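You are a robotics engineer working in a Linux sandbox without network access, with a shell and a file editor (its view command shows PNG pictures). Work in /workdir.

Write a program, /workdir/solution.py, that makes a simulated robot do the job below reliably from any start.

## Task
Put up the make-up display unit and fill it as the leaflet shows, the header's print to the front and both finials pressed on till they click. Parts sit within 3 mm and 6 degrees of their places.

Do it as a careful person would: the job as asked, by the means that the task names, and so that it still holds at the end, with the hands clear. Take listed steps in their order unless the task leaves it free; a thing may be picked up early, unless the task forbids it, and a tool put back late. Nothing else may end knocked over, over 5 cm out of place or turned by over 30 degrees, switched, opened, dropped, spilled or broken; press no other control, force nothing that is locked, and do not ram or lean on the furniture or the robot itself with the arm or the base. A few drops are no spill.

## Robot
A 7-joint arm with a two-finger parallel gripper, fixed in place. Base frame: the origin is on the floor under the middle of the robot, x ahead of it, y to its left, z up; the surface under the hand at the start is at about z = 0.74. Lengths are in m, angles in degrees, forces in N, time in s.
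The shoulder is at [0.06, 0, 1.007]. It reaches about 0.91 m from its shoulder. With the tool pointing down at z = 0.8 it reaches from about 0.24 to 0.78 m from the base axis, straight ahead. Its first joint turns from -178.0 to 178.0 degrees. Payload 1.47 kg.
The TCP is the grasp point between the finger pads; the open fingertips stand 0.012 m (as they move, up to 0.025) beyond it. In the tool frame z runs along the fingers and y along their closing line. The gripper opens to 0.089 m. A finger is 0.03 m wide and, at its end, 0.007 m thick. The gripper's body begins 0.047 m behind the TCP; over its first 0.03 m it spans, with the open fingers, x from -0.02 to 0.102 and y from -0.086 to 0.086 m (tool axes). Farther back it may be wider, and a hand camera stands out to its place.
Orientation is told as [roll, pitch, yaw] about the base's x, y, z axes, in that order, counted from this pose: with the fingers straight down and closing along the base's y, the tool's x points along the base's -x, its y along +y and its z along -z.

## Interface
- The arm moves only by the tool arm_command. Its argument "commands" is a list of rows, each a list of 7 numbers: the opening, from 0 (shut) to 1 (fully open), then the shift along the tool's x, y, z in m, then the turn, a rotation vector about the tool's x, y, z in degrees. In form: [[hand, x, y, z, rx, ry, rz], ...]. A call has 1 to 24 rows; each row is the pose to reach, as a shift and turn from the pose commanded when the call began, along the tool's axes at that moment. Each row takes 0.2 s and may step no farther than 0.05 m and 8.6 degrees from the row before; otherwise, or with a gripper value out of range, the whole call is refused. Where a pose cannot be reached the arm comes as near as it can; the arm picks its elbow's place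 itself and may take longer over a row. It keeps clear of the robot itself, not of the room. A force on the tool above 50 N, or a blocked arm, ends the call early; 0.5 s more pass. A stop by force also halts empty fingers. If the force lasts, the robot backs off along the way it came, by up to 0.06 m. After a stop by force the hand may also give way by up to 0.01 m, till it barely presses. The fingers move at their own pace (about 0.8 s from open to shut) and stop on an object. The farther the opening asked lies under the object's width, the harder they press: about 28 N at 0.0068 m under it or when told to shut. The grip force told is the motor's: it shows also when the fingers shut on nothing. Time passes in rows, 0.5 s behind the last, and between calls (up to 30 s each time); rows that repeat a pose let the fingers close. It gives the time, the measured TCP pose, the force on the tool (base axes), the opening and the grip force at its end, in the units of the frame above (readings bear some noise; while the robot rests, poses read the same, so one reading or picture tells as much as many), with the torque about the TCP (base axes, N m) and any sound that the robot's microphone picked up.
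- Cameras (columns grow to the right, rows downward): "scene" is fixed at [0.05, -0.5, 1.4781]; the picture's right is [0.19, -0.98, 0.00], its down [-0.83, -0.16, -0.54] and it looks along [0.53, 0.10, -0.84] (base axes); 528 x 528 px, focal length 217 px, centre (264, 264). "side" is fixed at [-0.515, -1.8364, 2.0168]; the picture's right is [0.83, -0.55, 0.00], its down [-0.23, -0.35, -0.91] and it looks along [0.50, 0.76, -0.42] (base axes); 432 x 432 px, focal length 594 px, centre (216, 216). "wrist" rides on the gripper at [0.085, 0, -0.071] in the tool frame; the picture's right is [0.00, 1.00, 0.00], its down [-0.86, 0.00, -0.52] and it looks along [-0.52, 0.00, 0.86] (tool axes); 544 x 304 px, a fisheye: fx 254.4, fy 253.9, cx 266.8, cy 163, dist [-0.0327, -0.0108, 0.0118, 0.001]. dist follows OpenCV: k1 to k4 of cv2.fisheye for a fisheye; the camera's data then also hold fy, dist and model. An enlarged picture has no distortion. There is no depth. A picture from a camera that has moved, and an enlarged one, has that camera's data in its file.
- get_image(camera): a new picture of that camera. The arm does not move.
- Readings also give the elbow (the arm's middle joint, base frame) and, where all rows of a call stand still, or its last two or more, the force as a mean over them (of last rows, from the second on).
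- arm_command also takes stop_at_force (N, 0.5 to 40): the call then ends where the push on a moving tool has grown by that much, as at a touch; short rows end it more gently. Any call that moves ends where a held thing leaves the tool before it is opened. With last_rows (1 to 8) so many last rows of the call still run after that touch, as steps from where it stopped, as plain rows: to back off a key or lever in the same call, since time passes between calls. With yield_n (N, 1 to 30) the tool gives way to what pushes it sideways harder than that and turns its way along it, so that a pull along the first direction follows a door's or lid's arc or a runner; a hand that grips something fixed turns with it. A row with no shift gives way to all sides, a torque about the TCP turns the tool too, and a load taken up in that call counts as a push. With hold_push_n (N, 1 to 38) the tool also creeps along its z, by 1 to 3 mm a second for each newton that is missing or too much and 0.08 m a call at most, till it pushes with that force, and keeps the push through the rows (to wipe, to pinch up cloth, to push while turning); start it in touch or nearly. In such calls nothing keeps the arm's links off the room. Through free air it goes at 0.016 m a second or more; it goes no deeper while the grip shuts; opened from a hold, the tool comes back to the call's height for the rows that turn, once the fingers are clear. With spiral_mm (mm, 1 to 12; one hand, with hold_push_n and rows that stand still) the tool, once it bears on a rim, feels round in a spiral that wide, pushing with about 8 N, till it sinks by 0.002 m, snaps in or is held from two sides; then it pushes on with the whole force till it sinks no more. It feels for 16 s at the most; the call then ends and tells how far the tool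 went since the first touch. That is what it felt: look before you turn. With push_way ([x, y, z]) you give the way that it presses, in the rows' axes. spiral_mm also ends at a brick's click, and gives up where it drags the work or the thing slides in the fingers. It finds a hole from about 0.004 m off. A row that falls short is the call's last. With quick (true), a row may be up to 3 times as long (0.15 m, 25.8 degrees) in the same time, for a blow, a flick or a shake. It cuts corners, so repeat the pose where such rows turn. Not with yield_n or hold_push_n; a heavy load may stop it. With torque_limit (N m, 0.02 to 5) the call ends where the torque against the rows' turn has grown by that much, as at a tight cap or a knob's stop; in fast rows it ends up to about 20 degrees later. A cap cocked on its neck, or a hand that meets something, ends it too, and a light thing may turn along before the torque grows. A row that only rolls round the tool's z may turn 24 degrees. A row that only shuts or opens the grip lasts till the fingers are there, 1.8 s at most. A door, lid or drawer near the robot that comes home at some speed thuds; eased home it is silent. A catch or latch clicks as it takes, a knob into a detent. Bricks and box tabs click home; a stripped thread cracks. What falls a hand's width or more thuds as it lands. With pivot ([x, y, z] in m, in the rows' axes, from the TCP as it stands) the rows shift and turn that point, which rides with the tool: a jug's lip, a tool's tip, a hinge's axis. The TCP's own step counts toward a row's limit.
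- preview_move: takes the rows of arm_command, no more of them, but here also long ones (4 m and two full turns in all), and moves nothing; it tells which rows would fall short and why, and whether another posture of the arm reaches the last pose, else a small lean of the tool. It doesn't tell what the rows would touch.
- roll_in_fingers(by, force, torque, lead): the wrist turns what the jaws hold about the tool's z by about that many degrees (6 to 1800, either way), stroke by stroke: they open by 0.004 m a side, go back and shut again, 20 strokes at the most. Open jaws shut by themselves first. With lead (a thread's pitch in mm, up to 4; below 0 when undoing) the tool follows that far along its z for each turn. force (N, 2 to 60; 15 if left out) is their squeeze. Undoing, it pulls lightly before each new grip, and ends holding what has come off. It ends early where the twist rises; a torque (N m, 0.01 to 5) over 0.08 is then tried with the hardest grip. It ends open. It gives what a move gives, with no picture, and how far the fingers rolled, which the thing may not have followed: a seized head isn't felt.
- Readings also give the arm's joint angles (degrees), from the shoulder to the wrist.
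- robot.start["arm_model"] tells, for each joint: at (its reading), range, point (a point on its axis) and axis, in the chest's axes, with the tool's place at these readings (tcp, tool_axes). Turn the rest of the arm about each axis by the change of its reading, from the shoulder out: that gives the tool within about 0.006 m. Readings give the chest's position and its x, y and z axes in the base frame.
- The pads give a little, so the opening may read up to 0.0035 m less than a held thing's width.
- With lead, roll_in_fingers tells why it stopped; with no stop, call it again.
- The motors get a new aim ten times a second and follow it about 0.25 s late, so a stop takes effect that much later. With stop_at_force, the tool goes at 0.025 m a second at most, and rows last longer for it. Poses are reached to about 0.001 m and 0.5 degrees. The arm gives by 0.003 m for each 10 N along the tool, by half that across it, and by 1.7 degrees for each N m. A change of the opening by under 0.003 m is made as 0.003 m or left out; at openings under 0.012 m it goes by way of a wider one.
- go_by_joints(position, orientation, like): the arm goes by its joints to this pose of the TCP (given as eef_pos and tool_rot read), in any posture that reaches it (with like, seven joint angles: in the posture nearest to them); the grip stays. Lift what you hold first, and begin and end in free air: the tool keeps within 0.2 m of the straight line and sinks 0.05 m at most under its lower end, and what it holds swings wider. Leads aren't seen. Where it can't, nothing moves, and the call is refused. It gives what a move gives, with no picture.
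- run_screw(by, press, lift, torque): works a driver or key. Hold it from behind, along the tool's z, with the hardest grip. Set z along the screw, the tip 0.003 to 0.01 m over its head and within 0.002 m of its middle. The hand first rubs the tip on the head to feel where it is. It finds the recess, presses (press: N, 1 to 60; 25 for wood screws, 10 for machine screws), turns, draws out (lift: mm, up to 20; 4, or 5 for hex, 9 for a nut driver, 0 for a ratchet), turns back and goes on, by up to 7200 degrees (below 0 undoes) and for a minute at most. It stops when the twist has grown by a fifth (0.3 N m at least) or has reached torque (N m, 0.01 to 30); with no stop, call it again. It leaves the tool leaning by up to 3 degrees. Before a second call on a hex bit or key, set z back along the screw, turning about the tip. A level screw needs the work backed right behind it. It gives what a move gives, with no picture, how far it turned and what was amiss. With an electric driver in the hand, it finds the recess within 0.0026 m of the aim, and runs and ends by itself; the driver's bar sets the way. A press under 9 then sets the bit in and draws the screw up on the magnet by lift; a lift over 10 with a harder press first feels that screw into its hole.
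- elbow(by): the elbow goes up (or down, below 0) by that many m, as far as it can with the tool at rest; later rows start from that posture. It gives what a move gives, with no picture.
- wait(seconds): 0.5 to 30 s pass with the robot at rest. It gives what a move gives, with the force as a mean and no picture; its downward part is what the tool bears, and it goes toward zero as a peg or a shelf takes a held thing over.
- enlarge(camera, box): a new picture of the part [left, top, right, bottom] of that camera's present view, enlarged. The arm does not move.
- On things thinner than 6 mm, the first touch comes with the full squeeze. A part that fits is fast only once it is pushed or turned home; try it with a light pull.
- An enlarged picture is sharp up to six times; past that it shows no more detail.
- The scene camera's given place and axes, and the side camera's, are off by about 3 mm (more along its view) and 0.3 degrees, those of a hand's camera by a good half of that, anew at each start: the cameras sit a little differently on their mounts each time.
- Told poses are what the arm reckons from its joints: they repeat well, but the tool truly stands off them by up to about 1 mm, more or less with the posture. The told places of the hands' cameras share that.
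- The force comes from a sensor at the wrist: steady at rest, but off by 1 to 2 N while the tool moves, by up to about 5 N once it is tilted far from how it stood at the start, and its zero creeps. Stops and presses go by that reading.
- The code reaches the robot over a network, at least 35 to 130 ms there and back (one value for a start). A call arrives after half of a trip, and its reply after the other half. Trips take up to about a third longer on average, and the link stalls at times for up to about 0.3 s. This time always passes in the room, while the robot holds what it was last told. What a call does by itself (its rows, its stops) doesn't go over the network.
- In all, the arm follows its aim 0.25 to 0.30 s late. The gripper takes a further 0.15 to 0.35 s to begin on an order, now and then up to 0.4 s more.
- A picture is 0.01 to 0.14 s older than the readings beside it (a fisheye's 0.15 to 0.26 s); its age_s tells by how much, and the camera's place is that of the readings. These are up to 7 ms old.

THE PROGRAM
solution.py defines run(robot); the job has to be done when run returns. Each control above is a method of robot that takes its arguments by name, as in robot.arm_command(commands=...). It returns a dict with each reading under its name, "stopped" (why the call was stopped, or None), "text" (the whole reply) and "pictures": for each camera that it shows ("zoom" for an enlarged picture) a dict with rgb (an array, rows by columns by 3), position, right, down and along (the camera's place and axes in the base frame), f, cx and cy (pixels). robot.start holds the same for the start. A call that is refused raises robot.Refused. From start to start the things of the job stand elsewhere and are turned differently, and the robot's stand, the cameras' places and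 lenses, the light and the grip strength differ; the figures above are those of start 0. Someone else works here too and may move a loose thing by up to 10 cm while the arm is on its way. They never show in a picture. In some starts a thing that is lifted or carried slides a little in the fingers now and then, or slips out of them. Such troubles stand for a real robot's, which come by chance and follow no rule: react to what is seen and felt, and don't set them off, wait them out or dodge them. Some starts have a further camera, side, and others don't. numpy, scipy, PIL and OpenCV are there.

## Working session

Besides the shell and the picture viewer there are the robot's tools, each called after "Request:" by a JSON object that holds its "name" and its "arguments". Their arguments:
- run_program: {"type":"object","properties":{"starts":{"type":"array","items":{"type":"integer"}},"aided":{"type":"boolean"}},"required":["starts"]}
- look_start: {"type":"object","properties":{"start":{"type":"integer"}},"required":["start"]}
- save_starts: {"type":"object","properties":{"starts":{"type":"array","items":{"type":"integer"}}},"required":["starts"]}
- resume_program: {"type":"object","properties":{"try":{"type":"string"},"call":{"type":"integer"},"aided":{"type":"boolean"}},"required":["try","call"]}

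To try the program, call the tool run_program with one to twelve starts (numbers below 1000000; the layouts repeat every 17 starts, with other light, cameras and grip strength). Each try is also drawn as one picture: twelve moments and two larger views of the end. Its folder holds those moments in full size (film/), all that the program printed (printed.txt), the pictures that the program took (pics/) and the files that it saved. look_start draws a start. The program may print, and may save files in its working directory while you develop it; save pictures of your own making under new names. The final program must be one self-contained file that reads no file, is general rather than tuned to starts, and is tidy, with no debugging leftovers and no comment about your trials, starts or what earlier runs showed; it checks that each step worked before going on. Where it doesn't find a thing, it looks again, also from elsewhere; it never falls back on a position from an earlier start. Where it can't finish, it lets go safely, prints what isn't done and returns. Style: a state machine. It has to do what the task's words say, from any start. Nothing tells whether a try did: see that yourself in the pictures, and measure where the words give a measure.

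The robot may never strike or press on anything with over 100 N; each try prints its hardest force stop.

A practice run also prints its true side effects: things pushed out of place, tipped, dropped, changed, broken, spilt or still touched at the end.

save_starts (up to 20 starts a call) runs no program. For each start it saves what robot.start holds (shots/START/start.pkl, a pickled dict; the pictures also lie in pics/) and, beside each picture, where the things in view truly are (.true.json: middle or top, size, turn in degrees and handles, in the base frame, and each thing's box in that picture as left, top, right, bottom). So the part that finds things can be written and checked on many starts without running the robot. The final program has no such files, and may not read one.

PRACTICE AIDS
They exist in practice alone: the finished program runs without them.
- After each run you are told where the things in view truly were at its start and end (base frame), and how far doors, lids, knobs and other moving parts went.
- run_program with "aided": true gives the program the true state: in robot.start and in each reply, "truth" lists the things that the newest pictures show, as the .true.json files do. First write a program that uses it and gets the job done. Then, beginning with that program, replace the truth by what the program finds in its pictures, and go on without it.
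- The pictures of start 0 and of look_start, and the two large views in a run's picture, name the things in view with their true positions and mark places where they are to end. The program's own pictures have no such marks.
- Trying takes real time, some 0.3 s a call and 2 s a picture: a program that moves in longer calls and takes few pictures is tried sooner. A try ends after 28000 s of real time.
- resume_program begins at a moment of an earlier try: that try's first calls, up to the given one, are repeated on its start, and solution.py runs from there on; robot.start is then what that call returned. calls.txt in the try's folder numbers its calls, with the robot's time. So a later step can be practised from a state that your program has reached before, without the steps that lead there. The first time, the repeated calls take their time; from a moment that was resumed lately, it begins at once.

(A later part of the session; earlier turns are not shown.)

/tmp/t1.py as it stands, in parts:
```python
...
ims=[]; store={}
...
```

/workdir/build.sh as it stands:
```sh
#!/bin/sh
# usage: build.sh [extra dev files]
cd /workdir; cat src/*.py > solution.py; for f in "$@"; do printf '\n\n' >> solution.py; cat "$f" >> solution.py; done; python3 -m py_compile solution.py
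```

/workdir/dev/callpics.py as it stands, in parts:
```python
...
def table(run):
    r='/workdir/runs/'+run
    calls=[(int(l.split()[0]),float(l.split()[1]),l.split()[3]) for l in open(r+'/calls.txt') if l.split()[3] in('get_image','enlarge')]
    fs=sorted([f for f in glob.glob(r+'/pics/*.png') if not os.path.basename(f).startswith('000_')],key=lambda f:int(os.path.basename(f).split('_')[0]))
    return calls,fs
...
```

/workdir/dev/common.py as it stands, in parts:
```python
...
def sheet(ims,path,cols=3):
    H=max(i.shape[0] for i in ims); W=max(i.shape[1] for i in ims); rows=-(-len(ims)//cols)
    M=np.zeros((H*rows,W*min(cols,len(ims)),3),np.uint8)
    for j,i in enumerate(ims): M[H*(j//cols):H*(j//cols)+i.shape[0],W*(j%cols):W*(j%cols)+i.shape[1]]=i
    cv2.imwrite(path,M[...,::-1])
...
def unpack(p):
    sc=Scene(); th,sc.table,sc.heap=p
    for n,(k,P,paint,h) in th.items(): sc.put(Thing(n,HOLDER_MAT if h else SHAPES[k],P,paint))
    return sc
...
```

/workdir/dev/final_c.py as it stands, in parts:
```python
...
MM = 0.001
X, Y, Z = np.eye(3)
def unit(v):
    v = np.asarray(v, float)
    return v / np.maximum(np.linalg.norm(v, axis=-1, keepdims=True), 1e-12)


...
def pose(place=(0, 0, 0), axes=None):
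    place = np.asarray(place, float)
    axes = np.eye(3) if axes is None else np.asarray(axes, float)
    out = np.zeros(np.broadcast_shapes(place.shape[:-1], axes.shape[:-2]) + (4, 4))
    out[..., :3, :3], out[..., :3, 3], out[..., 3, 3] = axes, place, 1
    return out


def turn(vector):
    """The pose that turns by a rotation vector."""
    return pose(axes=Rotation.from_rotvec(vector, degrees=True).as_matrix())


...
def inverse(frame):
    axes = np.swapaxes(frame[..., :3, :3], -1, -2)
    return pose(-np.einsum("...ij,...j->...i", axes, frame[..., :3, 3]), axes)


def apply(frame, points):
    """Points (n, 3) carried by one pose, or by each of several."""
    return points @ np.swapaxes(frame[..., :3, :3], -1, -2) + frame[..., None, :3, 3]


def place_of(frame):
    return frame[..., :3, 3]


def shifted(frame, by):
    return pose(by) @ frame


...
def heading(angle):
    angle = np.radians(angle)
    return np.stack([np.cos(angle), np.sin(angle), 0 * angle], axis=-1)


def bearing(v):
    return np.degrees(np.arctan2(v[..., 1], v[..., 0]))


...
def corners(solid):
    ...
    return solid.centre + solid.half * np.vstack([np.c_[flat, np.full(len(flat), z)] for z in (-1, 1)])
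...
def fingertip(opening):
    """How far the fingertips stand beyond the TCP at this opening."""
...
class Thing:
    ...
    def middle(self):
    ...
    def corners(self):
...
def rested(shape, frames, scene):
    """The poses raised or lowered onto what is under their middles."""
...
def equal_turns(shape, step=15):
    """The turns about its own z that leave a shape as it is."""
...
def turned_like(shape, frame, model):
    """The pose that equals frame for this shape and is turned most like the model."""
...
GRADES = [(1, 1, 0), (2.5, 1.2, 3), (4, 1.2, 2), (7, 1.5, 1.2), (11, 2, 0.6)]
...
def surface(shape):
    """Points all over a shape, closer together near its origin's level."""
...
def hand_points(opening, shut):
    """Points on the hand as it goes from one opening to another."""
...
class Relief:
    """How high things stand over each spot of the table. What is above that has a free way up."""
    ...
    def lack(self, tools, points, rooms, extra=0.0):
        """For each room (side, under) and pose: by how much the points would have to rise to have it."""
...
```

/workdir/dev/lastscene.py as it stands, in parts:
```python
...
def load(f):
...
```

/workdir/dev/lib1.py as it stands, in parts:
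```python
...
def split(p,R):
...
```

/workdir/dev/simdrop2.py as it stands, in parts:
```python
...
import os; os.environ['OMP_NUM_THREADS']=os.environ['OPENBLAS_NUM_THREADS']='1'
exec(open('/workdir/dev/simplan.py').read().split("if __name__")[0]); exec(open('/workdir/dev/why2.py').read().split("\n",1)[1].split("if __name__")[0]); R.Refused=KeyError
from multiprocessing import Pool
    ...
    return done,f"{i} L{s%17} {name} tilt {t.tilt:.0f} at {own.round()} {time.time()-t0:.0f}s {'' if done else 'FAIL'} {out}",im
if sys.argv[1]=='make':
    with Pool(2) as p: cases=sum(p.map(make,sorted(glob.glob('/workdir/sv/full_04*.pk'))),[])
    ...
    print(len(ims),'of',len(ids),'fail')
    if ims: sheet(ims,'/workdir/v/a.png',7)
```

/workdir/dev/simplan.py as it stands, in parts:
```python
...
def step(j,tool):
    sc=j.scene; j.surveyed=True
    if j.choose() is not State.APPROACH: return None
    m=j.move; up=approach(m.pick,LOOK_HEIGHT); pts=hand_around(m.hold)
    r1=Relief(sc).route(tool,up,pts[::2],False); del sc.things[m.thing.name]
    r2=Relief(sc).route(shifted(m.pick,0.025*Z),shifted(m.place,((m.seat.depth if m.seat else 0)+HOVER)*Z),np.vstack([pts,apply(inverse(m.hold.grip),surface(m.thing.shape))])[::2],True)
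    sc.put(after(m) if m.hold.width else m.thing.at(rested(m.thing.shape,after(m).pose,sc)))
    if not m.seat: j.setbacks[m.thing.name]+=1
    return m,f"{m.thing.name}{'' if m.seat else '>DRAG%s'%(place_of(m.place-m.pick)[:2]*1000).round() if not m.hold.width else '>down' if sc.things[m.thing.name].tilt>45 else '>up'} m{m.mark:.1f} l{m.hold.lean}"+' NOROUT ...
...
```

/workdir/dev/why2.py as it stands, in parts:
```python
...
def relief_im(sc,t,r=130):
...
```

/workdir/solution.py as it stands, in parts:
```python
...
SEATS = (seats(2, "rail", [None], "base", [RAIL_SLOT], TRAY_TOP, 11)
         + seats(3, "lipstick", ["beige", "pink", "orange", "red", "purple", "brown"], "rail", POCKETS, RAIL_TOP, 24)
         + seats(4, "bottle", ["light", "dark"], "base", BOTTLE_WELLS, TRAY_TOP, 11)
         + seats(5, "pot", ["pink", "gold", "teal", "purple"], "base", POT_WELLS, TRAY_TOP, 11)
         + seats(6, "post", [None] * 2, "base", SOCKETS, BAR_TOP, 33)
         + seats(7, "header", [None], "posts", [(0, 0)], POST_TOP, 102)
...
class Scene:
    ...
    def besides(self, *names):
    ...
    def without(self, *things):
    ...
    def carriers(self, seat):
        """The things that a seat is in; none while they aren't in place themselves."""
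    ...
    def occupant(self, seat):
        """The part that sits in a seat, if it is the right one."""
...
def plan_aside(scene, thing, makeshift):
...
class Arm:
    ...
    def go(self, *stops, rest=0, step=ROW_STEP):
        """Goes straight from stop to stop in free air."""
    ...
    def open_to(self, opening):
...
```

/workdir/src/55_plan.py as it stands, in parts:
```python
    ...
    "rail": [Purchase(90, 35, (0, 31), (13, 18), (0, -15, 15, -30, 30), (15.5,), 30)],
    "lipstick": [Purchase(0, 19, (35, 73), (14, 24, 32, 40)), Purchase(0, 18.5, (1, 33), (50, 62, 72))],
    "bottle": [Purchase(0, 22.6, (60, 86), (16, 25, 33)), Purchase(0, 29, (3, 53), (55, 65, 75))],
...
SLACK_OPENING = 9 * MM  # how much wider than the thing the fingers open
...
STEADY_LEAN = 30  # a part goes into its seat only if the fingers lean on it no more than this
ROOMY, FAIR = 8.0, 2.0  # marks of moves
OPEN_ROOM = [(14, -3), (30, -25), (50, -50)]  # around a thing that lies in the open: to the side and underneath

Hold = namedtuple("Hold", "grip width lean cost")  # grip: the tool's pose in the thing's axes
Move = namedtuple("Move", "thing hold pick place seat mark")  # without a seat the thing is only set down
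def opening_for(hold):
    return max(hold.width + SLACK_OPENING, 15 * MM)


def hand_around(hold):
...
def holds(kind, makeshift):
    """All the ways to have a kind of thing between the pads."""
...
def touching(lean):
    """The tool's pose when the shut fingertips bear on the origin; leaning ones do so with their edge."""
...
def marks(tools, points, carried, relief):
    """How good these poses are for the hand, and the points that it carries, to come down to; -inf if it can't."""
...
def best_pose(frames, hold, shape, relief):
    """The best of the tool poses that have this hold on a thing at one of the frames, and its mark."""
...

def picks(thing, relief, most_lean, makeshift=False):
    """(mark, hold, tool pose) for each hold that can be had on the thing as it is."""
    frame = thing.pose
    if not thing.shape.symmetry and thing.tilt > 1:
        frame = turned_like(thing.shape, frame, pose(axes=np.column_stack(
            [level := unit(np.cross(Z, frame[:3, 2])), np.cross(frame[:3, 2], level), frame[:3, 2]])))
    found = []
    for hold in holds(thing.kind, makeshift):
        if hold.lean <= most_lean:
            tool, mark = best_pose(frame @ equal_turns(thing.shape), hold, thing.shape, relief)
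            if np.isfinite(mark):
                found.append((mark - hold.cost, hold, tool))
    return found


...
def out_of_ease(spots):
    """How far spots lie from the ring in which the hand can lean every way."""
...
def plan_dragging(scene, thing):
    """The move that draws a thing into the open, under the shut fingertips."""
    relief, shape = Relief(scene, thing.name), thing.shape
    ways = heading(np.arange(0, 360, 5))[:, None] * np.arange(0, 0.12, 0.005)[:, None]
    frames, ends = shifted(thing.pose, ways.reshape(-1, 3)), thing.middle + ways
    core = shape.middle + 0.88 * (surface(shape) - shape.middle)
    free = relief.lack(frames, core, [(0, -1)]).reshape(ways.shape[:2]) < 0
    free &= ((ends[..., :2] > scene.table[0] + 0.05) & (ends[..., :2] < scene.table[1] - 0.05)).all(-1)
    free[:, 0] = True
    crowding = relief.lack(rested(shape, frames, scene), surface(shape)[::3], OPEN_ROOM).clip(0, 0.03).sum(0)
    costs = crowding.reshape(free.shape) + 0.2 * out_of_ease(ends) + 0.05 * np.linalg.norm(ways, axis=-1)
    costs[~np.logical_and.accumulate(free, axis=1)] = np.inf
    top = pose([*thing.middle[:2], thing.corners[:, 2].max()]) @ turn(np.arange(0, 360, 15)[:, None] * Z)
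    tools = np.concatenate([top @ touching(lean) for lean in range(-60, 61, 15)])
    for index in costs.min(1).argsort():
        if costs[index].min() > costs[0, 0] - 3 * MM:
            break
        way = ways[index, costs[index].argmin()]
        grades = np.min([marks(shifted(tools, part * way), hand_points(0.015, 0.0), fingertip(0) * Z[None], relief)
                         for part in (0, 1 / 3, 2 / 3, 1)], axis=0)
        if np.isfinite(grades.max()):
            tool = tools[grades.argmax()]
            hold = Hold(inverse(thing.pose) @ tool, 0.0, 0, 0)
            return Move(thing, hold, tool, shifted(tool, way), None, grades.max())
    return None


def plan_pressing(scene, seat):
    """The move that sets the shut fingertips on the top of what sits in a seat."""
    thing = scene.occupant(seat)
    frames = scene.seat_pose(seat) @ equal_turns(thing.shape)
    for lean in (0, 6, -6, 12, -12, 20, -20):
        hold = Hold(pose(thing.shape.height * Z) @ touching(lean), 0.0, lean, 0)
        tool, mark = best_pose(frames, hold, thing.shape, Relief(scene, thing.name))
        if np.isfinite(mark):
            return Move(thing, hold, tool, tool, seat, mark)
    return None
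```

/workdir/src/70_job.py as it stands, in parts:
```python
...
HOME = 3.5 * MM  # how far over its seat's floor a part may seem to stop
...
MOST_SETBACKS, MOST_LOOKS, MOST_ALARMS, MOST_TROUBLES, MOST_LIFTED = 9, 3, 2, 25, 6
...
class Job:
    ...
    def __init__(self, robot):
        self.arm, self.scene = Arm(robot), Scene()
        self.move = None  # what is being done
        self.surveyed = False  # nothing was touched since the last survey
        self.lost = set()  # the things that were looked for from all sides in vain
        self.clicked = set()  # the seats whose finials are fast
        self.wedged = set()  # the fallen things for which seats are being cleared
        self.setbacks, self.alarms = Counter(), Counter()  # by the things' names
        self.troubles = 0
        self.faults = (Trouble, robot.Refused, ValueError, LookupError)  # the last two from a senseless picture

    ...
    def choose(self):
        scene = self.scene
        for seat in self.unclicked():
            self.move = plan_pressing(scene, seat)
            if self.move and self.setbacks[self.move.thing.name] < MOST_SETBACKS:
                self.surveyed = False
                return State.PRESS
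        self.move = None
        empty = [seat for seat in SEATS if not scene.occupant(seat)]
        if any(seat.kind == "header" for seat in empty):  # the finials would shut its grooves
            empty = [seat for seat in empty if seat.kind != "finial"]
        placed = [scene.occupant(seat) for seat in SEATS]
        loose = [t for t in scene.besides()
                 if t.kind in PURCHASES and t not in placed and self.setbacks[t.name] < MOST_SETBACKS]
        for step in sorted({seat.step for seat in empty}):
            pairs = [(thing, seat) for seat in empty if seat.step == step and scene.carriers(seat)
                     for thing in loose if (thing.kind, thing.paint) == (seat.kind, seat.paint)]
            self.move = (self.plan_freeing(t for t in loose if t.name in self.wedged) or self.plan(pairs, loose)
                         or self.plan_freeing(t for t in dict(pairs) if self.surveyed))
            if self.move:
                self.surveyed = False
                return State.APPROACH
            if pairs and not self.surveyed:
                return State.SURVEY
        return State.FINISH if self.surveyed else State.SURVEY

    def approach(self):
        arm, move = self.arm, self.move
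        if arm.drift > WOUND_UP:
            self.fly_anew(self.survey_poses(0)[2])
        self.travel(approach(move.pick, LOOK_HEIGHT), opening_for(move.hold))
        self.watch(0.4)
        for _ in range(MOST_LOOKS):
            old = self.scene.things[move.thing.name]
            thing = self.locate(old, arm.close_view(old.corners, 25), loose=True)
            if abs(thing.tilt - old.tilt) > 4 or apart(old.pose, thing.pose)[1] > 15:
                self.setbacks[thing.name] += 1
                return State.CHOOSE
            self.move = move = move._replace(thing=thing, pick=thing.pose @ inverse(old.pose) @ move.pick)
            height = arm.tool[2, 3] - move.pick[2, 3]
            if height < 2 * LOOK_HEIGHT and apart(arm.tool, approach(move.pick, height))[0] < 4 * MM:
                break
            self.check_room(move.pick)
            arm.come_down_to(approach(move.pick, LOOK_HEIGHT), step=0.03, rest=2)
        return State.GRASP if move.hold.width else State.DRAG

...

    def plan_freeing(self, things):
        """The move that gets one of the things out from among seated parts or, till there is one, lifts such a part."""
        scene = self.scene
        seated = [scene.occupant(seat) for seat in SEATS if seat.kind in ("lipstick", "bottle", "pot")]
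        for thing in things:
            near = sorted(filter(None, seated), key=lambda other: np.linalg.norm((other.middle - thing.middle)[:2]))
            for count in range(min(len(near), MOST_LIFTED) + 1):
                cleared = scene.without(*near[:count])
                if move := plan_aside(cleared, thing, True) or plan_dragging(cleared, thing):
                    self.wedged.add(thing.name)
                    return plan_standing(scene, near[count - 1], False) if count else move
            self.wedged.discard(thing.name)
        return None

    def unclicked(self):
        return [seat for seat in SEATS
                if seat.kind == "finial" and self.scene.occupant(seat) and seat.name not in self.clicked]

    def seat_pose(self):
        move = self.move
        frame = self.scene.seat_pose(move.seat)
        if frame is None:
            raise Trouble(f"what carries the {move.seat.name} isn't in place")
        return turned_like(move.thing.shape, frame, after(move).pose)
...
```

```bash
cd /workdir; kill -- -$(cat /tmp/bash_jobs.1000/fd661688c918/pid); python3 - <<'E'
p='dev/simplan.py'; s=open(p).read()
s=s.replace("    if not m.seat: j.setbacks","    if m.hold.width: j.wedged.discard(m.thing.name)\n    if not m.seat: j.setbacks")
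open(p,'w').write(s)
p='src/55_plan.py'; s=open(p).read()
s=s.replace('''    """The move that draws a thing into the open, under the shut fingertips."""''','''    """The move that draws a thing toward the open, under the shut fingertips."""''')
s=s.replace("np.arange(0, 0.12, 0.005)[:, None]\n    frames, ends","np.arange(0, 2 * LONGEST_DRAG, 0.005)[:, None]\n    frames, ends")
s=s.replace('''        way = ways[index, costs[index].argmin()]
''','''        way = ways[index, min(costs[index].argmin(), ways.shape[1] // 2)]
''')
s=s.replace('''ROOMY, FAIR = 8.0, 2.0  # marks of moves
''','''ROOMY, FAIR = 8.0, 2.0  # marks of moves
LONGEST_DRAG = 0.12  # a drag's way is planned for twice that
''')
s=s.replace("ways = heading(np.arange(0, 360, 5))[:, None]","ways = heading(bearing(scene.things[\"base\"].pose[:3, 0]) + np.arange(0, 360, 5))\n    ways = ways[:, None]")
open(p,'w').write(s)
E
grep -n -A26 "^def plan_dragging" src/55_plan.py; TROUGH=1 timeout 570 python3 dev/simdrop2.py test 0 5 6 8 9 17 20 23 31 32 34 41 44 54 58 59 | cut -c1-400 | sed 's/lipstick/L/g; s/finial/F/g; s/bottle/B/g'
```

```text
230:def plan_dragging(scene, thing):
231-    """The move that draws a thing toward the open, under the shut fingertips."""
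232-    relief, shape = Relief(scene, thing.name), thing.shape
233-    ways = heading(bearing(scene.things["base"].pose[:3, 0]) + np.arange(0, 360, 5))
234-    ways = ways[:, None] * np.arange(0, 2 * LONGEST_DRAG, 0.005)[:, None]
235-    frames, ends = shifted(thing.pose, ways.reshape(-1, 3)), thing.middle + ways
236-    core = shape.middle + 0.88 * (surface(shape) - shape.middle)
237-    free = relief.lack(frames, core, [(0, -1)]).reshape(ways.shape[:2]) < 0
238-    free &= ((ends[..., :2] > scene.table[0] + 0.05) & (ends[..., :2] < scene.table[1] - 0.05)).all(-1)
239-    free[:, 0] = True
240-    crowding = relief.lack(rested(shape, frames, scene), surface(shape)[::3], OPEN_ROOM).clip(0, 0.03).sum(0)
241-    costs = crowding.reshape(free.shape) + 0.2 * out_of_ease(ends) + 0.05 * np.linalg.norm(ways, axis=-1)
242-    costs[~np.logical_and.accumulate(free, axis=1)] = np.inf
243-    top = pose([*thing.middle[:2], thing.corners[:, 2].max()]) @ turn(np.arange(0, 360, 15)[:, None] * Z)
244-    tools = np.concatenate([top @ touching(lean) for lean in range(-60, 61, 15)])
245-    for index in costs.min(1).argsort():
246-        if costs[index].min() > costs[0, 0] - 3 * MM:
247-            break
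248-        way = ways[index, min(costs[index].argmin(), ways.shape[1] // 2)]
249-        grades = np.min([marks(shifted(tools, part * way), hand_points(0.015, 0.0), fingertip(0) * Z[None], relief)
250-                         for part in (0, 1 / 3, 2 / 3, 1)], axis=0)
251-        if np.isfinite(grades.max()):
252-            tool = tools[grades.argmax()]
253-            hold = Hold(inverse(thing.pose) @ tool, 0.0, 0, 0)
254-            return Move(thing, hold, tool, shifted(tool, way), None, grades.max())
255-    return None
256-
0 L0 orange L tilt 90 at [-24.  34.  34.] 31s FAIL ['orange L>DRAG[ -1. -75.] m4.2 l0']
5 L0 left post tilt 90 at [-17.  30.  33.] 50s  ['red L>up m7.3 l0', 'left post>DRAG[ 3. 30.] m1.5 l0', 'light B>up m12.6 l0', 'left post>DRAG[  1. 120.] m3.5 l0', 'left post>up m5.9 l75', 'red L m7.3 l0', 'light B m12.6 l0', 'left post m12.7 l0']
6 L0 right post tilt 90 at [-39.  31.  35.] 184s FAIL ['right post>DRAG[3. 4.] m-0.9 l0', 'purple L>up m7.4 l0', 'light B>up m10.8 l15', 'red L>up m10.7 l15', 'orange L>up m11.0 l15', 'beige L>up m8.5 l0', 'pink L>up m13.1 l0', 'right post>DRAG[ -8. -13.] m4.1 l0', 'dark B>up m12.7 l0', 'brown L>up m13.1 l0', 'right post>DRAG[ -0. -45.] m5.4 l0',
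8 L0 right F tilt 0 at [-59. -40.  34.] 15s  ['right F>DRAG[-20.   2.] m1.4 l0', 'right F>DRAG[-65.  -5.] m6.8 l0', 'right F m10.0 l0']
9 L1 pink L tilt 90 at [-16.  32.  33.] 26s FAIL ['pink L>DRAG[ -3. -40.] m3.1 l0']
17 L2 left post tilt 90 at [56. 25. 33.] 60s  ['brown L>up m7.9 l15', 'purple L>up m10.8 l15', 'left post>DRAG[ 6. 34.] m-1.5 l0', 'dark B>up m13.1 l0', 'left post>DRAG[   0. -120.] m3.1 l0', 'left post>down m0.6 l120', 'purple L m9.6 l15', 'brown L m9.2 l15', 'dark B m12.9 l0', 'left post>up m5.9 l75', 'left post m12.7 l0']
20 L3 light B tilt 90 at [-23.  28.  39.] 27s  ['light B>DRAG[ -1. 120.] m6.2 l0', 'light B>down m-0.1 l75', 'light B m3.3 l30']
23 L3 right post tilt 90 at [64. 29. 33.] 29s FAIL []
31 L4 right post tilt 90 at [-74.  32.  35.] 128s FAIL ['orange L>up m7.8 l0', 'light B>up m9.0 l15', 'pink L>up m11.0 l15', 'beige L>up m11.4 l15', 'right post>DRAG[25. -2.] m0.5 l0', 'right post>DRAG[104.  18.] m-2.1 l0', 'red L>up m7.8 l0', 'brown L>up m7.9 l15', 'purple L>up m13.1 l0', 'right post>DRAG[-44.  -8.] m3.9 l0', 'dark B>up m13.1 l0
32 L4 left F tilt 0 at [-118.   29.   34.] 15s FAIL []
34 L5 purple L tilt 90 at [90. 23. 33.] 79s FAIL ['gold pot m6.0 l15', 'left post m13.0 l0']
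41 L5 right post tilt 90 at [ -2. -34.  33.] 62s  ['teal pot>up m7.1 l0', 'gold pot>up m7.1 l0', 'red L>up m7.2 l0', 'right post>DRAG[-55.  -2.] m-2.3 l0', 'right post>up m5.6 l75', 'red L m7.2 l0', 'gold pot m9.1 l0', 'teal pot m9.1 l0', 'right post m12.6 l0']
44 L6 pink L tilt 90 at [-42.  24.  34.] 22s FAIL ['pink L>DRAG[65.  4.] m3.2 l0']
54 L7 red L tilt 90 at [78. 30. 34.] 43s FAIL ['right post m13.1 l0']
58 L8 pink L tilt 90 at [-3. 24. 34.] 39s  ['red L>up m10.9 l15', 'pink L>DRAG[ -0. 120.] m4.2 l0', 'pink L>down m3.7 l120', 'red L m9.4 l15', 'pink L m2.6 l30']
59 L8 light B tilt 90 at [-20.  30.  39.] 11s  ['light B>DRAG[ -0. 120.] m6.2 l0', 'light B>up m4.5 l60', 'light B m12.7 l0']
9 of 16 fail
```

```bash
cd /workdir; cat > dev/t3.py <<'E'
import os
exec(open('/workdir/dev/simdrop2.py').read().split("if sys.argv[1]=='make'")[0])
CASES=pickle.load(open('/workdir/sv/basedrops1.pkl','rb')); ims=[]
for i in map(int,sys.argv[1:]):
    s,name,d=CASES[i]; scene=unpack(d); thing=scene.things[name]
    im=relief_im(scene,thing,200); cv2.putText(im,str(i),(3,12),0,0.45,(255,255,255)); ims.append(im)
    relief, shape = Relief(scene, thing.name), thing.shape; B=scene.things['base'].pose
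    print(i,name,(apply(inverse(B),thing.middle[None])[0]*1000).round(1),'top',round((thing.corners[:,2].max()-.74)*1000,1))
    core = shape.middle + 0.88 * (surface(shape) - shape.middle)
    top = pose([*thing.middle[:2], thing.corners[:, 2].max()]) @ turn(np.arange(0, 360, 15)[:, None] * Z)
    tools = np.concatenate([top @ touching(lean) for lean in range(-60, 61, 15)])
    for sg in (-1,1):
        ways=sg*np.outer(np.arange(0,0.24,0.01),B[:3,0]); frames=shifted(thing.pose,ways)
        free=relief.lack(frames, core, [(0, -1)])[0]<0
        crowd=relief.lack(rested(shape, frames, scene), surface(shape)[::3], OPEN_ROOM).clip(0, 0.03).sum(0)
        n=[np.isfinite(marks(shifted(tools,w), hand_points(0.015, 0.0), fingertip(0) * Z[None], relief)).sum() for w in ways]
        n0=[np.isfinite(marks(shifted(tools,w), hand_points(0.0, 0.0), fingertip(0) * Z[None], relief)).sum() for w in ways]
        print('  ',sg,'free ',''.join('%3d'%x for x in free)); print('      crowd',''.join('%3d'%x for x in crowd*1000)); print('      tools',''.join('%3d'%min(x,99) for x in n));print('      shut ',''.join('%3d'%min(x,99) for x in n0))
sheet(ims,'/workdir/v/a.png',4)
E
python3 dev/t3.py 0 9 44 34 54 23 32 6
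```

```text
0 orange lipstick [-24.   33.9  33.6] top 43.0
   -1 free    1  1  1  1  1  1  1  1  1  1  1  1  1  1  1  1  1  0  0  0  0  0  0  0
      crowd  69 69 69 69 69 69 69 69 69 69 69 90 80 90 90 83 83 83 83 83 83 83 83 83
      tools   4  3  3  2  2  3  3  6  6  4  5 16 47 90 89 84 81 60  8  0  0  0  0  0
      shut   28 22 17 14 16 21 31 38 49 47 53 67 85 91 90 89 83 75 24  0  0  0  0  0
   1 free    1  1  1  1  1  1  1  1  1  1  1  1  1  1  1  1  1  1  0  0  0  0  0  0
      crowd  69 69 69 69 69 39 39 39 18 18 18 18 48 48 78 78 90 90 90 90 90 90 90 90
      tools   4  4  6  6  6  8  8  8  4  4  4  5  7  6  6  3 14 31 14  2  0  0  0  0
      shut   28 45 49 55 58 62 59 58 57 47 40 45 42 41 36 32 33 33 26  4  0  0  0  0
9 pink lipstick [-15.7  31.8  33.5] top 43.0
   -1 free    1  1  1  1  1  1  1  1  1  1  1  1  0  0  0  0  0  0  0  1  1  1  1  1
      crowd  70 70 70 70 70 70 70 70 70 70 70 69 90 80 72 66 84 71 71 71 71 71 54 54
      tools   6  6  6  6  5  4  4  5  5  6  6 10 27 87 99 94 95 96 98 94 93 97 97 98
      shut   62 57 61 49 42 39 38 45 53 62 60 66 81 99 99 96 97 98 99 99 99 99 99 99
   1 free    1  1  1  1  1  1  1  1  1  1  1  1  1  1  1  1  1  0  0  0  0  0  0  0
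      crowd  70 70 40 40 19 19 19 19 19 19 19 49 49 79 79 90 90 90 90 90 90 90 90 90
      tools   6  8 10 10 10  8  8  8  8  8  7  6  4  4  5 14 37 15  2  0  0  0  0  0
      shut   62 69 75 76 77 72 71 69 68 63 60 52 49 43 39 40 39 25  2  0  0  0  0  1
44 pink lipstick [-42.1  24.   33.6] top 43.0
   -1 free    1  1  1  1  1  1  1  1  1  1  1  1  1  1  1  1  1  1  1  1  1  1  1  1
      crowd  81 81 81 81 81 81 81 81 81 69 90 80 80 50 41 20  0  0  0  0  0  0  0  0
      tools  12  6  2  0  4 10 28 46 59 64 86 90 85 79 74 70 47 42 38 34 29 27 24 20
      shut   40 23  6  0  7 26 56 81 80 82 88 90 85 79 74 70 47 42 38 34 29 27 24 20
   1 free    1  1  1  1  1  1  1  1  1  1  1  1  1  1  1  1  1  1  1  1  0  0  0  0
      crowd  81 81 81 69 69 39 39 18 18 18 19 19 19 19 19 19 19 23 90 90 90 90 90 90
      tools  12 18 19 19 21 21 23 19 21 21 19 21 25 28 52 76 72 71 75 75 66 43 12  0
      shut   40 47 49 54 57 59 62 61 57 57 59 59 52 63 96 99 93 89 80 75 68 46 32  1
34 purple lipstick [90.2 23.5 33.5] top 43.0
   -1 free    1  1  1  0  0  0  0  0  0  0  0  0  0  0  0  0  0  0  0  0  0  1  1  1
      crowd  18 18 18 18 39 39 69 69 81 81 81 81 81 81 81 81 81 81 81 81 81 81 69 90
      tools   9  3  2  2  2  2  2  2  2  2  4  2  1  0  0  0  0  0  3 35 58 61 65 77
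      shut   62 45 37 47 38 44 38 42 39 35 33 18  9  3  6  5  5  7 22 59 82 82 79 79
   1 free    1  1  1  1  1  1  0  0  0  0  0  0  0  0  0  1  1  1  1  0  0  0  0  0
      crowd  18 48 48 78 90 90 90 90 90 90 90 90 90 90 90 90 90 81 81 81 90 90 82 82
      tools   9 39 51 42 42 38 29  4  0  0  0  0  0  1 10 11 16 10 29 43 52 59 54 41
      shut   62 75 72 57 45 38 33 12  0  0  0  0  0  1 16 17 19 28 41 47 63 62 54 45
54 red lipstick [78.4 29.9 33.5] top 43.0
   -1 free    1  1  1  1  1  1  1  1  1  1  1  1  1  1  1  1  1  1  1  1  1  0  0  0
      crowd  18 39 39 69 69 69 69 69 69 69 69 69 69 69 69 69 69 69 69 69 69 69 90 90
      tools   6  6  6  6  6  6  6  5  3  1  2  4  6  4  2  1  2  7 11 13 15 16 66 88
      shut   55 62 64 66 64 65 65 50 30 21 17 23 30 34 22 25 29 47 60 65 66 66 84 90
   1 free    1  1  1  1  1  1  1  0  0  0  0  0  0  0  0  0  0  0  0  0  0  0  0  1
      crowd  18 18 48 48 78 79 90 90 90 90 90 90 90 90 90 90 90 90 82 82 52 52 52 52
      tools   6  9 11 10  6  8 28 33  6  0  0  0  0  0  0 12 15 23 27 49 49 47 46 39
      shut   55 56 51 50 43 40 37 33 12  0  0  0  0  0  1 18 15 23 35 49 49 47 46 39
23 right post [64.  29.4 33.1] top 42.0
   -1 free    1  1  1  1  1  1  1  1  1  1  1  1  1  1  1  1  1  1  1  1  1  1  1  1
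      crowd  87 87 87 87 87 90 90 90 90 90 90 90 90 90 90 90 90 90 90 90 90 90 90 90
      tools   0  0  0  0  0  0  0  0  0  0  0  0  0  0  0  0  0  0  0  1  7 20 30 41
      shut    0  0  0  0  0  0  1  1  0  1  0  2  0  0  0  0  0  3  6 14 18 28 29 52
   1 free    1  1  1  1  1  1  1  1  1  1  1  1  1  1  1  1  1  1  1  1  1  1  1  1
      crowd  87 90 90 90 90 90 90 90 90 90 90 90 90 82 90 90 90 90 90 90 90 90 90 90
      tools   0  0  0  0  0  0  0  5 20 31 29 31 23 19 19 17 15 15 15 15 15 17 13 13
      shut    0  0  0  0  0  1  9 20 31 36 37 38 33 27 24 23 22 18 17 17 17 19 15 15
32 left finial [-117.8   28.6   34.2] top 44.5
   -1 free    1  1  1  1  1  1  1  1  1  1  1  1  1  1  1  1  1  1  1  1  1  1  1  1
      crowd  90 90 90 90 69 50 20  0  0  0  0  0  0  0  0  0  0  0  0  0  0  0  0  0
      tools   0  0  0  0  0  0  0  0  1  1  2  2  2  0  0  0  0  0  0  0  0  0  0  0
      shut    0  0  0  0  0  0  0  1  1  1  2  2  2  0  0  0  0  0  0  0  0  0  0  0
   1 free    1  1  1  1  1  1  1  1  1  1  1  1  1  1  1  1  1  1  1  1  1  1  1  1
      crowd  90 90 90 90 90 90 90 90 90 90 90 90 90 90 90 90 90 90 90 90 90 90 90 90
      tools   0  0  0  0  0  0  0  0  4  2  2  4  2  2  4  2  2  3  2  2  2  0  2  2
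      shut    0  0  0  0  0  0  0  2  4  4  4  4  4  4  4  4  4  3  3  4  4  2  2  4
6 right post [-39.2  31.   35.1] top 46.0
   -1 free    1  1  1  1  1  1  1  1  1  1  1  1  1  1  1  1  1  1  1  1  1  1  1  1
      crowd  90 90 90 90 90 90 90 90 90 90 90 90 90 90 90 90 90 90 42 42  0  0  0  0
      tools   2  0  0  0  0  0  0  0  0  2 25 38 43 63 77 83 85 92 93 99 99 99 99 99
      shut    7  5  3  2  2  1  3  8 13 20 33 38 43 71 78 83 85 92 93 99 99 99 99 99
   1 free    1  1  1  1  1  1  1  1  1  1  1  1  1  1  1  1  1  1  1  1  1  1  1  1
      crowd  90 78 78 78 78 78 76 76 76 87 76 87 76 87 87 87 87 87 90 90 90 90 90 90
      tools   2  2  3  4  4  5  4  4  5  6  5  4  4  4  4  5  4 24 54 75 75 82 91 90
      shut    7  9 11  9 12 14 15 19 18 19 15 15 20 23 15 21 29 53 81 82 81 92 95 92
```

View /workdir/v/a.png

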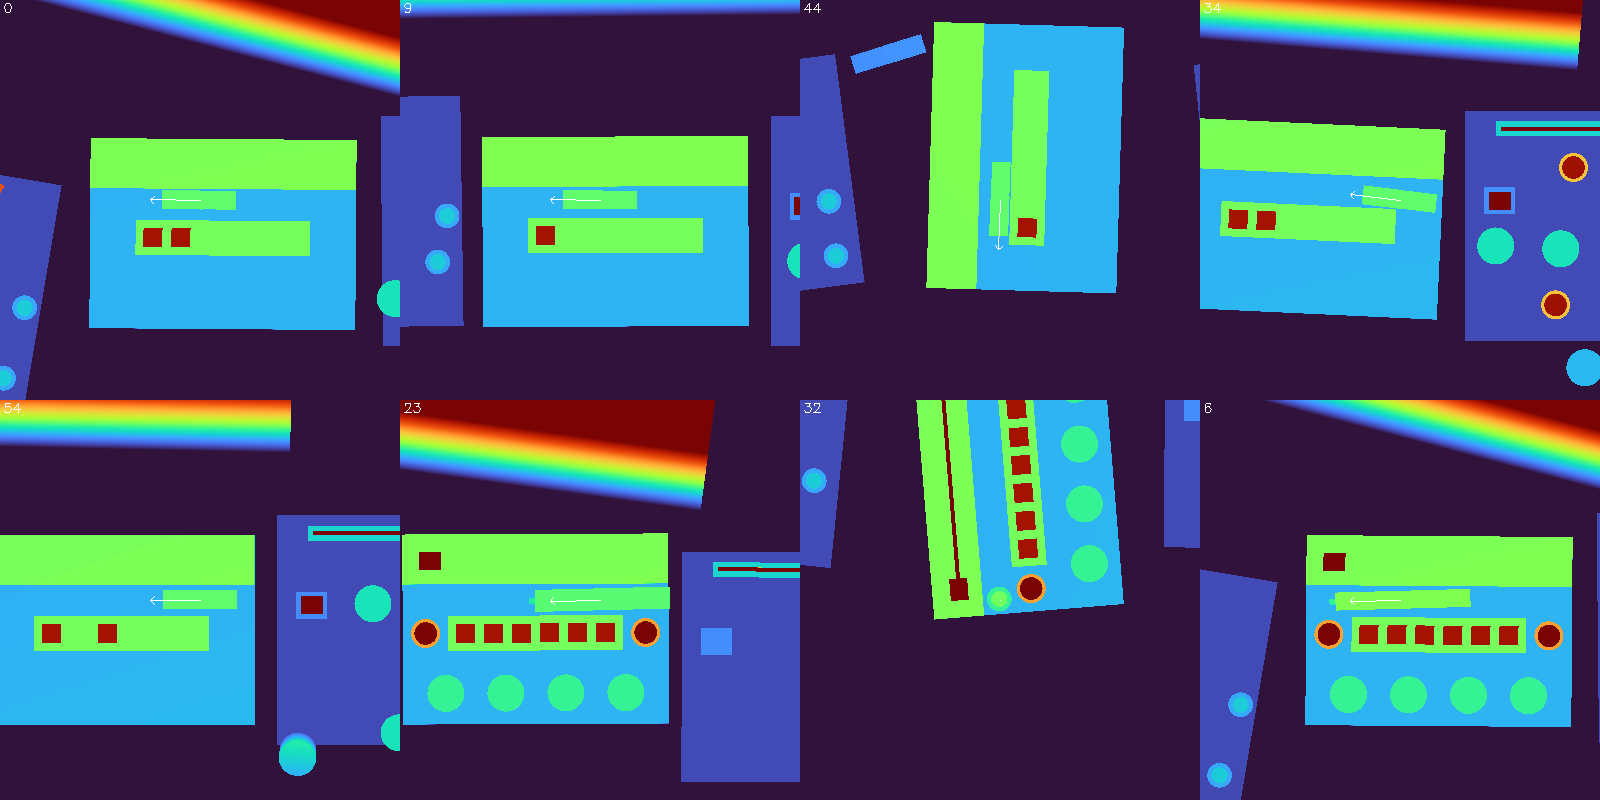

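```bash
cd /workdir; python3 - <<'E'
p='src/55_plan.py'; s=open(p).read()
s=s.replace('''    return max(hold.width + SLACK_OPENING, 15 * MM)
''','''    return max(hold.width + SLACK_OPENING, 15 * MM) if hold.width else 0.0
''')
s=s.replace('''def picks(thing, relief, most_lean, makeshift=False):
    """(mark, hold, tool pose) for each hold that can be had on the thing as it is."""
    frame = thing.pose
    if not thing.shape.symmetry and thing.tilt > 1:
        frame = turned_like(thing.shape, frame, pose(axes=np.column_stack(
            [level := unit(np.cross(Z, frame[:3, 2])), np.cross(frame[:3, 2], level), frame[:3, 2]])))
    found = []
    for hold in holds(thing.kind, makeshift):
        if hold.lean <= most_lean:
            tool, mark = best_pose(frame @ equal_turns(thing.shape), hold, thing.shape, relief)
''','''def equal_poses(thing):
    """The poses that leave a thing as it is; those of a round one include some with a level x."""
    frame = thing.pose
    if not thing.shape.symmetry and thing.tilt > 1:
        frame = turned_like(thing.shape, frame, pose(axes=np.column_stack(
            [level := unit(np.cross(Z, frame[:3, 2])), np.cross(frame[:3, 2], level), frame[:3, 2]])))
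    return frame @ equal_turns(thing.shape)


def picks(thing, relief, most_lean, makeshift=False):
    """(mark, hold, tool pose) for each hold that can be had on the thing as it is."""
    frames, found = equal_poses(thing), []
    for hold in holds(thing.kind, makeshift):
        if hold.lean <= most_lean:
            tool, mark = best_pose(frames, hold, thing.shape, relief)
''')
a=s.index("def plan_dragging"); b=s.index("def plan_pressing")
s=s[:a]+'''def hemmed_in(thing, shifts, relief):
    """For each shift of a thing: whether the hand would have no room to take it from straight above."""
    hemmed = np.ones(len(shifts), bool)
    for hold, frame in product(holds(thing.kind, True), equal_poses(thing)):
        tool = frame @ hold.grip
        if tool[2, 2] < -0.99 and hemmed.any():
            hemmed[hemmed] = relief.lack(shifted(tool, shifts[hemmed]), hand_around(hold)[::2], [GRADES[2]])[0] > 0
    return hemmed


def plan_dragging(scene, thing):
    """The move that draws a thing toward the open, under the shut fingertips."""
    relief, shape = Relief(scene, thing.name), thing.shape
    ways = heading(bearing(scene.things["base"].pose[:3, 0]) + np.arange(0, 360, 5))
    ways = ways[:, None] * np.arange(0, 2 * LONGEST_DRAG, 0.005)[:, None]
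    frames, ends = shifted(thing.pose, ways.reshape(-1, 3)), thing.middle + ways
    core = shape.middle + 0.88 * (surface(shape) - shape.middle)
    free = relief.lack(frames, core, [(0, -1)]).reshape(ways.shape[:2]) < 0
    free &= ((ends[..., :2] > scene.table[0] + 0.05) & (ends[..., :2] < scene.table[1] - 0.05)).all(-1)
    free[:, 0] = True
    free = np.logical_and.accumulate(free, axis=1)
    frames, costs = rested(shape, frames[free.ravel()], scene), np.full(free.shape, np.inf)
    costs[free] = (relief.lack(frames, surface(shape)[::3], OPEN_ROOM).clip(0, 0.03).sum(0)
                   + 0.1 * hemmed_in(thing, place_of(frames - thing.pose), relief)
                   + 0.2 * out_of_ease(ends[free]) + 0.05 * np.linalg.norm(ways[free], axis=-1))
    top = pose([*thing.middle[:2], thing.corners[:, 2].max()]) @ turn(np.arange(0, 360, 15)[:, None] * Z)
    for index in costs.min(1).argsort():
        if costs[index].min() > costs[0, 0] - 3 * MM:
            break
        way = ways[index, min(costs[index].argmin(), ways.shape[1] // 2)]
        tools, grades = np.concatenate([top @ touching(lean) for lean in range(-60, 61, 15)]), np.inf
        for part in np.linspace(0, 1, 7):
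            grades = np.minimum(grades, marks(shifted(tools, part * way), hand_points(0.0, 0.0),
                                              fingertip(0) * Z[None], relief))
            tools, grades = tools[np.isfinite(grades)], grades[np.isfinite(grades)]
        if len(tools):
            tool = tools[grades.argmax()]
            hold = Hold(inverse(thing.pose) @ tool, 0.0, 0, 0)
            return Move(thing, hold, tool, shifted(tool, way), None, grades.max())
    return None


'''+s[b:]
open(p,'w').write(s)
E
TROUGH=1 timeout 570 python3 dev/simdrop2.py test 0 5 6 8 9 17 20 23 31 32 34 41 44 54 58 59 | cut -c1-500 | sed 's/lipstick/L/g; s/finial/F/g; s/bottle/B/g'
```

```text
0 L0 orange L tilt 90 at [-24.  34.  34.] 20s  ['orange L>DRAG[-10. 120.] m1.5 l0', 'orange L>down m4.8 l105', 'orange L>up m5.9 l45', 'orange L m9.2 l15']
5 L0 left post tilt 90 at [-17.  30.  33.] 13s  ['left post>DRAG[  1. 120.] m0.6 l0', 'left post>up m3.3 l75', 'left post m12.8 l0']
6 L0 right post tilt 90 at [-39.  31.  35.] 21s  ['right post>DRAG[  -1. -120.] m2.0 l0', 'right post>DRAG[ -11. -119.] m-0.9 l0', 'right post>down m5.9 l120', 'right post>up m5.9 l75', 'right post m13.0 l0']
8 L0 right F tilt 0 at [-59. -40.  34.] 32s  ['right F>DRAG[-20.   2.] m2.6 l0', 'right F>DRAG[-65.  -5.] m6.8 l0', 'right F m10.0 l0']
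9 L1 pink L tilt 90 at [-16.  32.  33.] 15s  ['pink L>DRAG[ -0. 100.] m3.1 l0', 'pink L>up m-3.5 l90', 'pink L m9.5 l15']
17 L2 left post tilt 90 at [56. 25. 33.] 16s  ['left post>DRAG[   0. -120.] m-4.8 l0', 'left post>down m3.3 l135', 'left post>up m5.9 l75', 'left post m12.7 l0']
20 L3 light B tilt 90 at [-23.  28.  39.] 27s  ['light B>DRAG[ -1. 120.] m6.2 l0', 'light B>down m-0.1 l75', 'light B m3.3 l30']
23 L3 right post tilt 90 at [64. 29. 33.] 27s  ['brown L>up m8.3 l15', 'right post>DRAG[  4. -25.] m-0.5 l0', 'right post>down m4.2 l90', 'brown L m9.3 l0', 'right post>up m5.0 l90', 'right post m12.2 l0']
31 L4 right post tilt 90 at [-74.  32.  35.] 17s  ['right post>DRAG[120.  10.] m-2.3 l0', 'right post>DRAG[44.  8.] m3.1 l0', 'right post>up m2.0 l75', 'right post m12.7 l0']
32 L4 left F tilt 0 at [-118.   29.   34.] 72s FAIL []
34 L5 purple L tilt 90 at [90. 23. 33.] 90s  ['gold pot m6.0 l15', 'left post m13.0 l0', 'purple L>DRAG[ -5. -40.] m4.7 l0', 'purple L>up m2.1 l60', 'purple L m13.1 l0']
41 L5 right post tilt 90 at [ -2. -34.  33.] 54s  ['teal pot>up m7.1 l0', 'gold pot>up m7.1 l0', 'right post>DRAG[-55.  -2.] m-0.6 l0', 'right post>up m5.1 l75', 'gold pot m9.1 l0', 'teal pot m9.1 l0', 'right post m12.6 l0']
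44 L6 pink L tilt 90 at [-42.  24.  34.] 17s  ['pink L>DRAG[-120.    4.] m-2.3 l0', 'pink L>down m5.7 l90', 'pink L>up m5.7 l60', 'pink L m9.8 l15']
54 L7 red L tilt 90 at [78. 30. 34.] 42s  ['red L>DRAG[  0. 120.] m1.4 l0', 'red L>DRAG[-10. 120.] m-1.4 l0', 'red L>DRAG[-21. 118.] m3.0 l0', 'red L>up m4.9 l75', 'red L m10.6 l0']
58 L8 pink L tilt 90 at [-3. 24. 34.] 25s  ['pink L>DRAG[ -0. 120.] m1.3 l0', 'pink L>down m1.7 l135', 'pink L m2.6 l30']
59 L8 light B tilt 90 at [-20.  30.  39.] 13s  ['light B>DRAG[ -0. 120.] m6.2 l0', 'light B>up m4.5 l60', 'light B m12.7 l0']
1 of 16 fail
```

```bash
cd /workdir; python3 - <<'E'
p='src/70_job.py'; s=open(p).read()
a=s.index("    def plan_freeing"); b=s.index("    def unclicked")
s=s[:a]+'''    def plan_freeing(self, things):
        """The move that gets one of the things out from among other parts or, till there is one, takes such a part away.

        That may be a part that is in its seat already; it is put back afterwards.
        """
        scene = self.scene
        for thing in things:
            near = sorted((t for t in scene.besides(thing.name) if self.may_be_lifted(t)),
                          key=lambda other: np.linalg.norm((other.middle - thing.middle)[:2]))[:MOST_LIFTED]
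            for count in range(len(near) + 1):
                cleared = scene.without(*near[:count])
                if move := plan_aside(cleared, thing, True) or plan_dragging(cleared, thing):
                    self.wedged.add(thing.name)
                    return plan_aside(scene, near[count - 1], False) if count else move
            self.wedged.discard(thing.name)
        return None

    def may_be_lifted(self, thing):
        carries = any(thing in self.scene.carriers(seat) and self.scene.occupant(seat) for seat in SEATS)
        return (thing.kind in ("lipstick", "bottle", "pot", "post") and not carries
                and self.setbacks[thing.name] < MOST_SETBACKS / 2)

'''+s[b:]
s=s.replace('''self.plan_freeing(t for t in dict(pairs) if self.surveyed))''','''self.plan_freeing(t for t in dict(pairs) if self.surveyed and t.kind != "header"))''')
s=s.replace('''        self.setbacks[thing.name] += 1
        arm.open_to(0)
        arm.go(approach(pick, arm.tool[2, 3] - pick[2, 3]), approach(pick, 2 * HOME), step=0.02)
''','''        self.setbacks[thing.name] += 1
        arm.go(approach(pick, arm.tool[2, 3] - pick[2, 3]), approach(pick, 2 * HOME), step=0.02)
''')
s=s.replace('''"""The move that gets one of the things out from among other parts or, till there is one, takes such a part away.''','''"""The move that gets one of the things out from among other parts or, till there is one, takes a part away.''')
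s=s.replace("the fallen things for which seats are being cleared","the fallen things around which room is being made")
open(p,'w').write(s)
E
./build.sh; awk 'length>120' solution.py; cat dev/trace.py | head -70; cat dev/rec.py | head -50; cat lg.sh tr.sh; ./build.sh dev/rec.py dev/trace.py
```

```text
import os as _os
_os.makedirs('dbg',exist_ok=True)
def _desc(P): return f'{(place_of(P)*1000).round(1)} tilt {angle_between(P[:3,2],Z):.1f} yaw {bearing(P[:3,0]):.1f}'
def _overlay(view,things,others=()):
    im=view.rgb.copy()
    for t in things:
        idx=visible_outline(view,t,[o for o in list(things)+list(others) if o.name!=t.name])
        if not len(idx): continue
        m=match_edges(view,t,idx,0.001)
        for p,s,o,px in zip(view.project(m.points),m.strength,m.offsets,m.pixel):
            cv2.circle(im,tuple(int(round(x*16)) for x in p),16,(0,255,0) if s>0.3 and abs(o)<max(0.0005,px) else (255,0,0),-1,cv2.LINE_AA,4)
    return im
def _save(job,tag,im): cv2.imwrite(f'dbg/{job.arm.robot.n:04d}_{tag.replace(" ","_")}.jpg',im[...,::-1],[cv2.IMWRITE_JPEG_QUALITY,88])
def _pack(sc): return ({n:(t.kind,t.pose,t.paint,t.shape is HOLDER_MAT) for n,t in sc.things.items()},sc.table,sc.heap)
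def _snap(job):
    m=job.move
    return dict(scene=_pack(job.scene),grey=job.scene.grey,mount=job.arm.mount,grip=job.arm.grip,opening=job.arm.opening,tool=job.arm.tool,width=job.arm.width,
        move=m and dict(thing=(m.thing.name,m.thing.kind,m.thing.pose,m.thing.paint),hold=tuple(m.hold),pick=m.pick,place=m.place,seat=m.seat and m.seat.name))
def _wrap_state(name):
    f=getattr(Job,name)
    def g(self):
        note(f'== {name} after #{self.arm.robot.n} '+(self.move.thing.name if self.move else ''))
        _pickle.dump(_snap(self),open(f'dbg/{self.arm.robot.n:04d}_{name}.pkl','wb')); t0=_time.process_time()
        try: r=f(self)
        except Trouble as e: note('!! TROUBLE',e); raise
        if name=='choose' and self.move:
            m=self.move; note(f'   plan {m.thing.name} -> {m.seat and m.seat.name} mark {m.mark:.1f} lean {m.hold.lean} w {m.hold.width} grip {(place_of(m.hold.grip)*1000).round(0)} q7 {posture(m.pick).angles[6]:.0f}/{posture(m.place).angles[6]:.0f} cpu {_time.process_time()-t0:.1f}')
        if name=='survey':
            d=inverse(CAMERA_MOUNT)@self.arm.mount; note('   mount',(place_of(d)*1000).round(2),turn_of(d).round(2),'cpu %.0f'%(_time.process_time()-t0),'missing',[t.name for t in self.scene.missing()])
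            for t in self.scene.besides(): note('    ',t.name,_desc(t.pose))
        return r
    setattr(Job,name,g)
for _s in State:
    if _s is not State.DONE: _wrap_state(_s.name.lower())
_locate=Job.locate
def locate(self,thing,view,*a,**k):
    held=[] if self.arm.grip is None else [self.held]; new=thing
    try: new=_locate(self,thing,view,*a,**k); return new
    finally:
        o=self.scene.besides(thing.name)+held; r=fit(new,[view],o,0.001,(.01,)*6)
        note(f'   locate {thing.name} {_desc(new.pose)} moved {((new.middle-thing.middle)*1000).round(1)} share {r.share:.2f}/{r.weakest:.2f}/{r.amount:.0f}')
        _save(self,thing.name,_overlay(view,[new]+held,o))
Job.locate=locate
_lah=Job.look_at_held
def look_at_held(self,view):
    g=self.arm.grip; ok=_lah(self,view); t=self.move.thing.at(view.tool@inverse(self.arm.grip)); r=fit(t,[view],[],0.001,(.01,)*6)
    d=inverse(self.arm.grip)@g; note(f'   held foot shift {((place_of(inverse(self.arm.grip))-place_of(inverse(g)))*1000).round(2)} turn {turn_of(d).round(2)} share {r.share:.2f}/{r.weakest:.2f}/{r.amount:.0f} ok={ok}')
    if not self.move.seat or not ok: _save(self,'held',_overlay(view,[t]))
    return ok
Job.look_at_held=look_at_held
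_vinit=View.__init__
def _vi(self,picture,opening,mount): _vinit(self,picture,opening,mount); self.picture=picture
View.__init__=_vi
_recog=Scene.recognise; _nrec=[0]
def recognise(self,views):
    _nrec[0]+=1; _pickle.dump(dict(pics=[v.picture for v in views],mount=inverse(views[0].tool)@views[0].told,scene=_pack(self)),open(f'dbg/survey{_nrec[0]}.pk','wb')); _recog(self,views)
Scene.recognise=recognise
_ps=paint_seen
_watch=Job.watch
def watch(self,radius):
    global paint_seen
    out=[]
    def ps(t,c,o):
        r=_ps(t,c,o)
        if r[1]>0.15 and r[0]<0.3:
            f=fit(t,[c[0].view],o,0.002,(1,)*6); out.append(f'{t.name} {r[0]:.2f}/{r[1]:.2f} e{f.share:.2f}/{f.amount:.0f}')
        return r
    paint_seen=ps
    try: _watch(self,radius)
    finally:
import time as _time, pickle as _pickle, traceback as _tb
_log=open('log.txt','w')
def note(*a): print(*a,file=_log,flush=True)
np.set_printoptions(precision=4,suppress=True,linewidth=220)
class _Rec:
    def __init__(s,r): s._r=r; s.start=r.start; s.Refused=r.Refused; s.n=0; s.truth={}
    def __getattr__(s,name):
        def call(**kw):
            s.n+=1
            try: r=getattr(s._r,name)(**kw)
            except s.Refused as e: note(f'#{s.n} {name} REFUSED {e}'); raise
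            if name in('get_image','enlarge'): note(f'#{s.n} {name} {kw.get("box","")}')
            else:
                o={k:v for k,v in kw.items() if k not in('commands','like')}
                if 'commands' in kw: o['n']=len(kw['commands']); o['last']=np.round(kw['commands'][-1],4).tolist()
                extra=[l for l in r['text'].split('\n') if not l.startswith(('t:','eef_pos','tool_rot','wrist_force','moment','gripper_','joint angles','elbow','chest'))]
                if 'heard' in r['text']: note('   SOUND',[l for l in r['text'].split('\n') if 'heard' in l])
                note(f'#{s.n} {name} {o} -> t{r["t"]} p{r["eef_pos"]} r{r["tool_rot"]} F{r["wrist_force"]} w{r["gripper_width"]} q{[round(x) for x in r["joint angles"]]} stop={r["stopped"]} | {" ".join(extra)}')
            return r
        return call
_run=run
def run(robot):
    try: _run(_Rec(robot))
    except Exception: note(_tb.format_exc()); print('EXC',_tb.format_exc()[-300:])
#!/bin/sh
# usage: lg.sh run from to  (call numbers)
awk -v a=$2 -v b=$3 '/^#/{n=substr($1,2)+0} n>=a&&n<=b' /workdir/runs/$1/log.txt | grep -v -e get_image -e enlarge | sed "s/'last': //; s/arm_command //; s/joints allow a turn about the tool's z of: \[[^]]*\]//; s/stop=None//; s/mean force/mF/" | cut -c1-${4:-260}
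#!/bin/sh
# usage: tr.sh run pattern before after [nth]: log lines around a match
f=/workdir/runs/$1/log.txt; n=$(grep -n -e "$2" $f | sed -n "${5:-1}p" | cut -d: -f1)
sed -n "$((n-$3)),$((n+$4))p" $f | grep -v -e get_image -e enlarge | sed "s/'last': \[[^]]*\]//; s/arm_command //; s/joints allow a turn about the tool's z of: \[[^]]*\]//; s/stop=None//; s/mean force: \[[^]]*\]//; s/; the commanded pose.*//; s/'push_way': \[[^]]*\],//; s/ *| *$//" | cut -c1-${W:-200}
```

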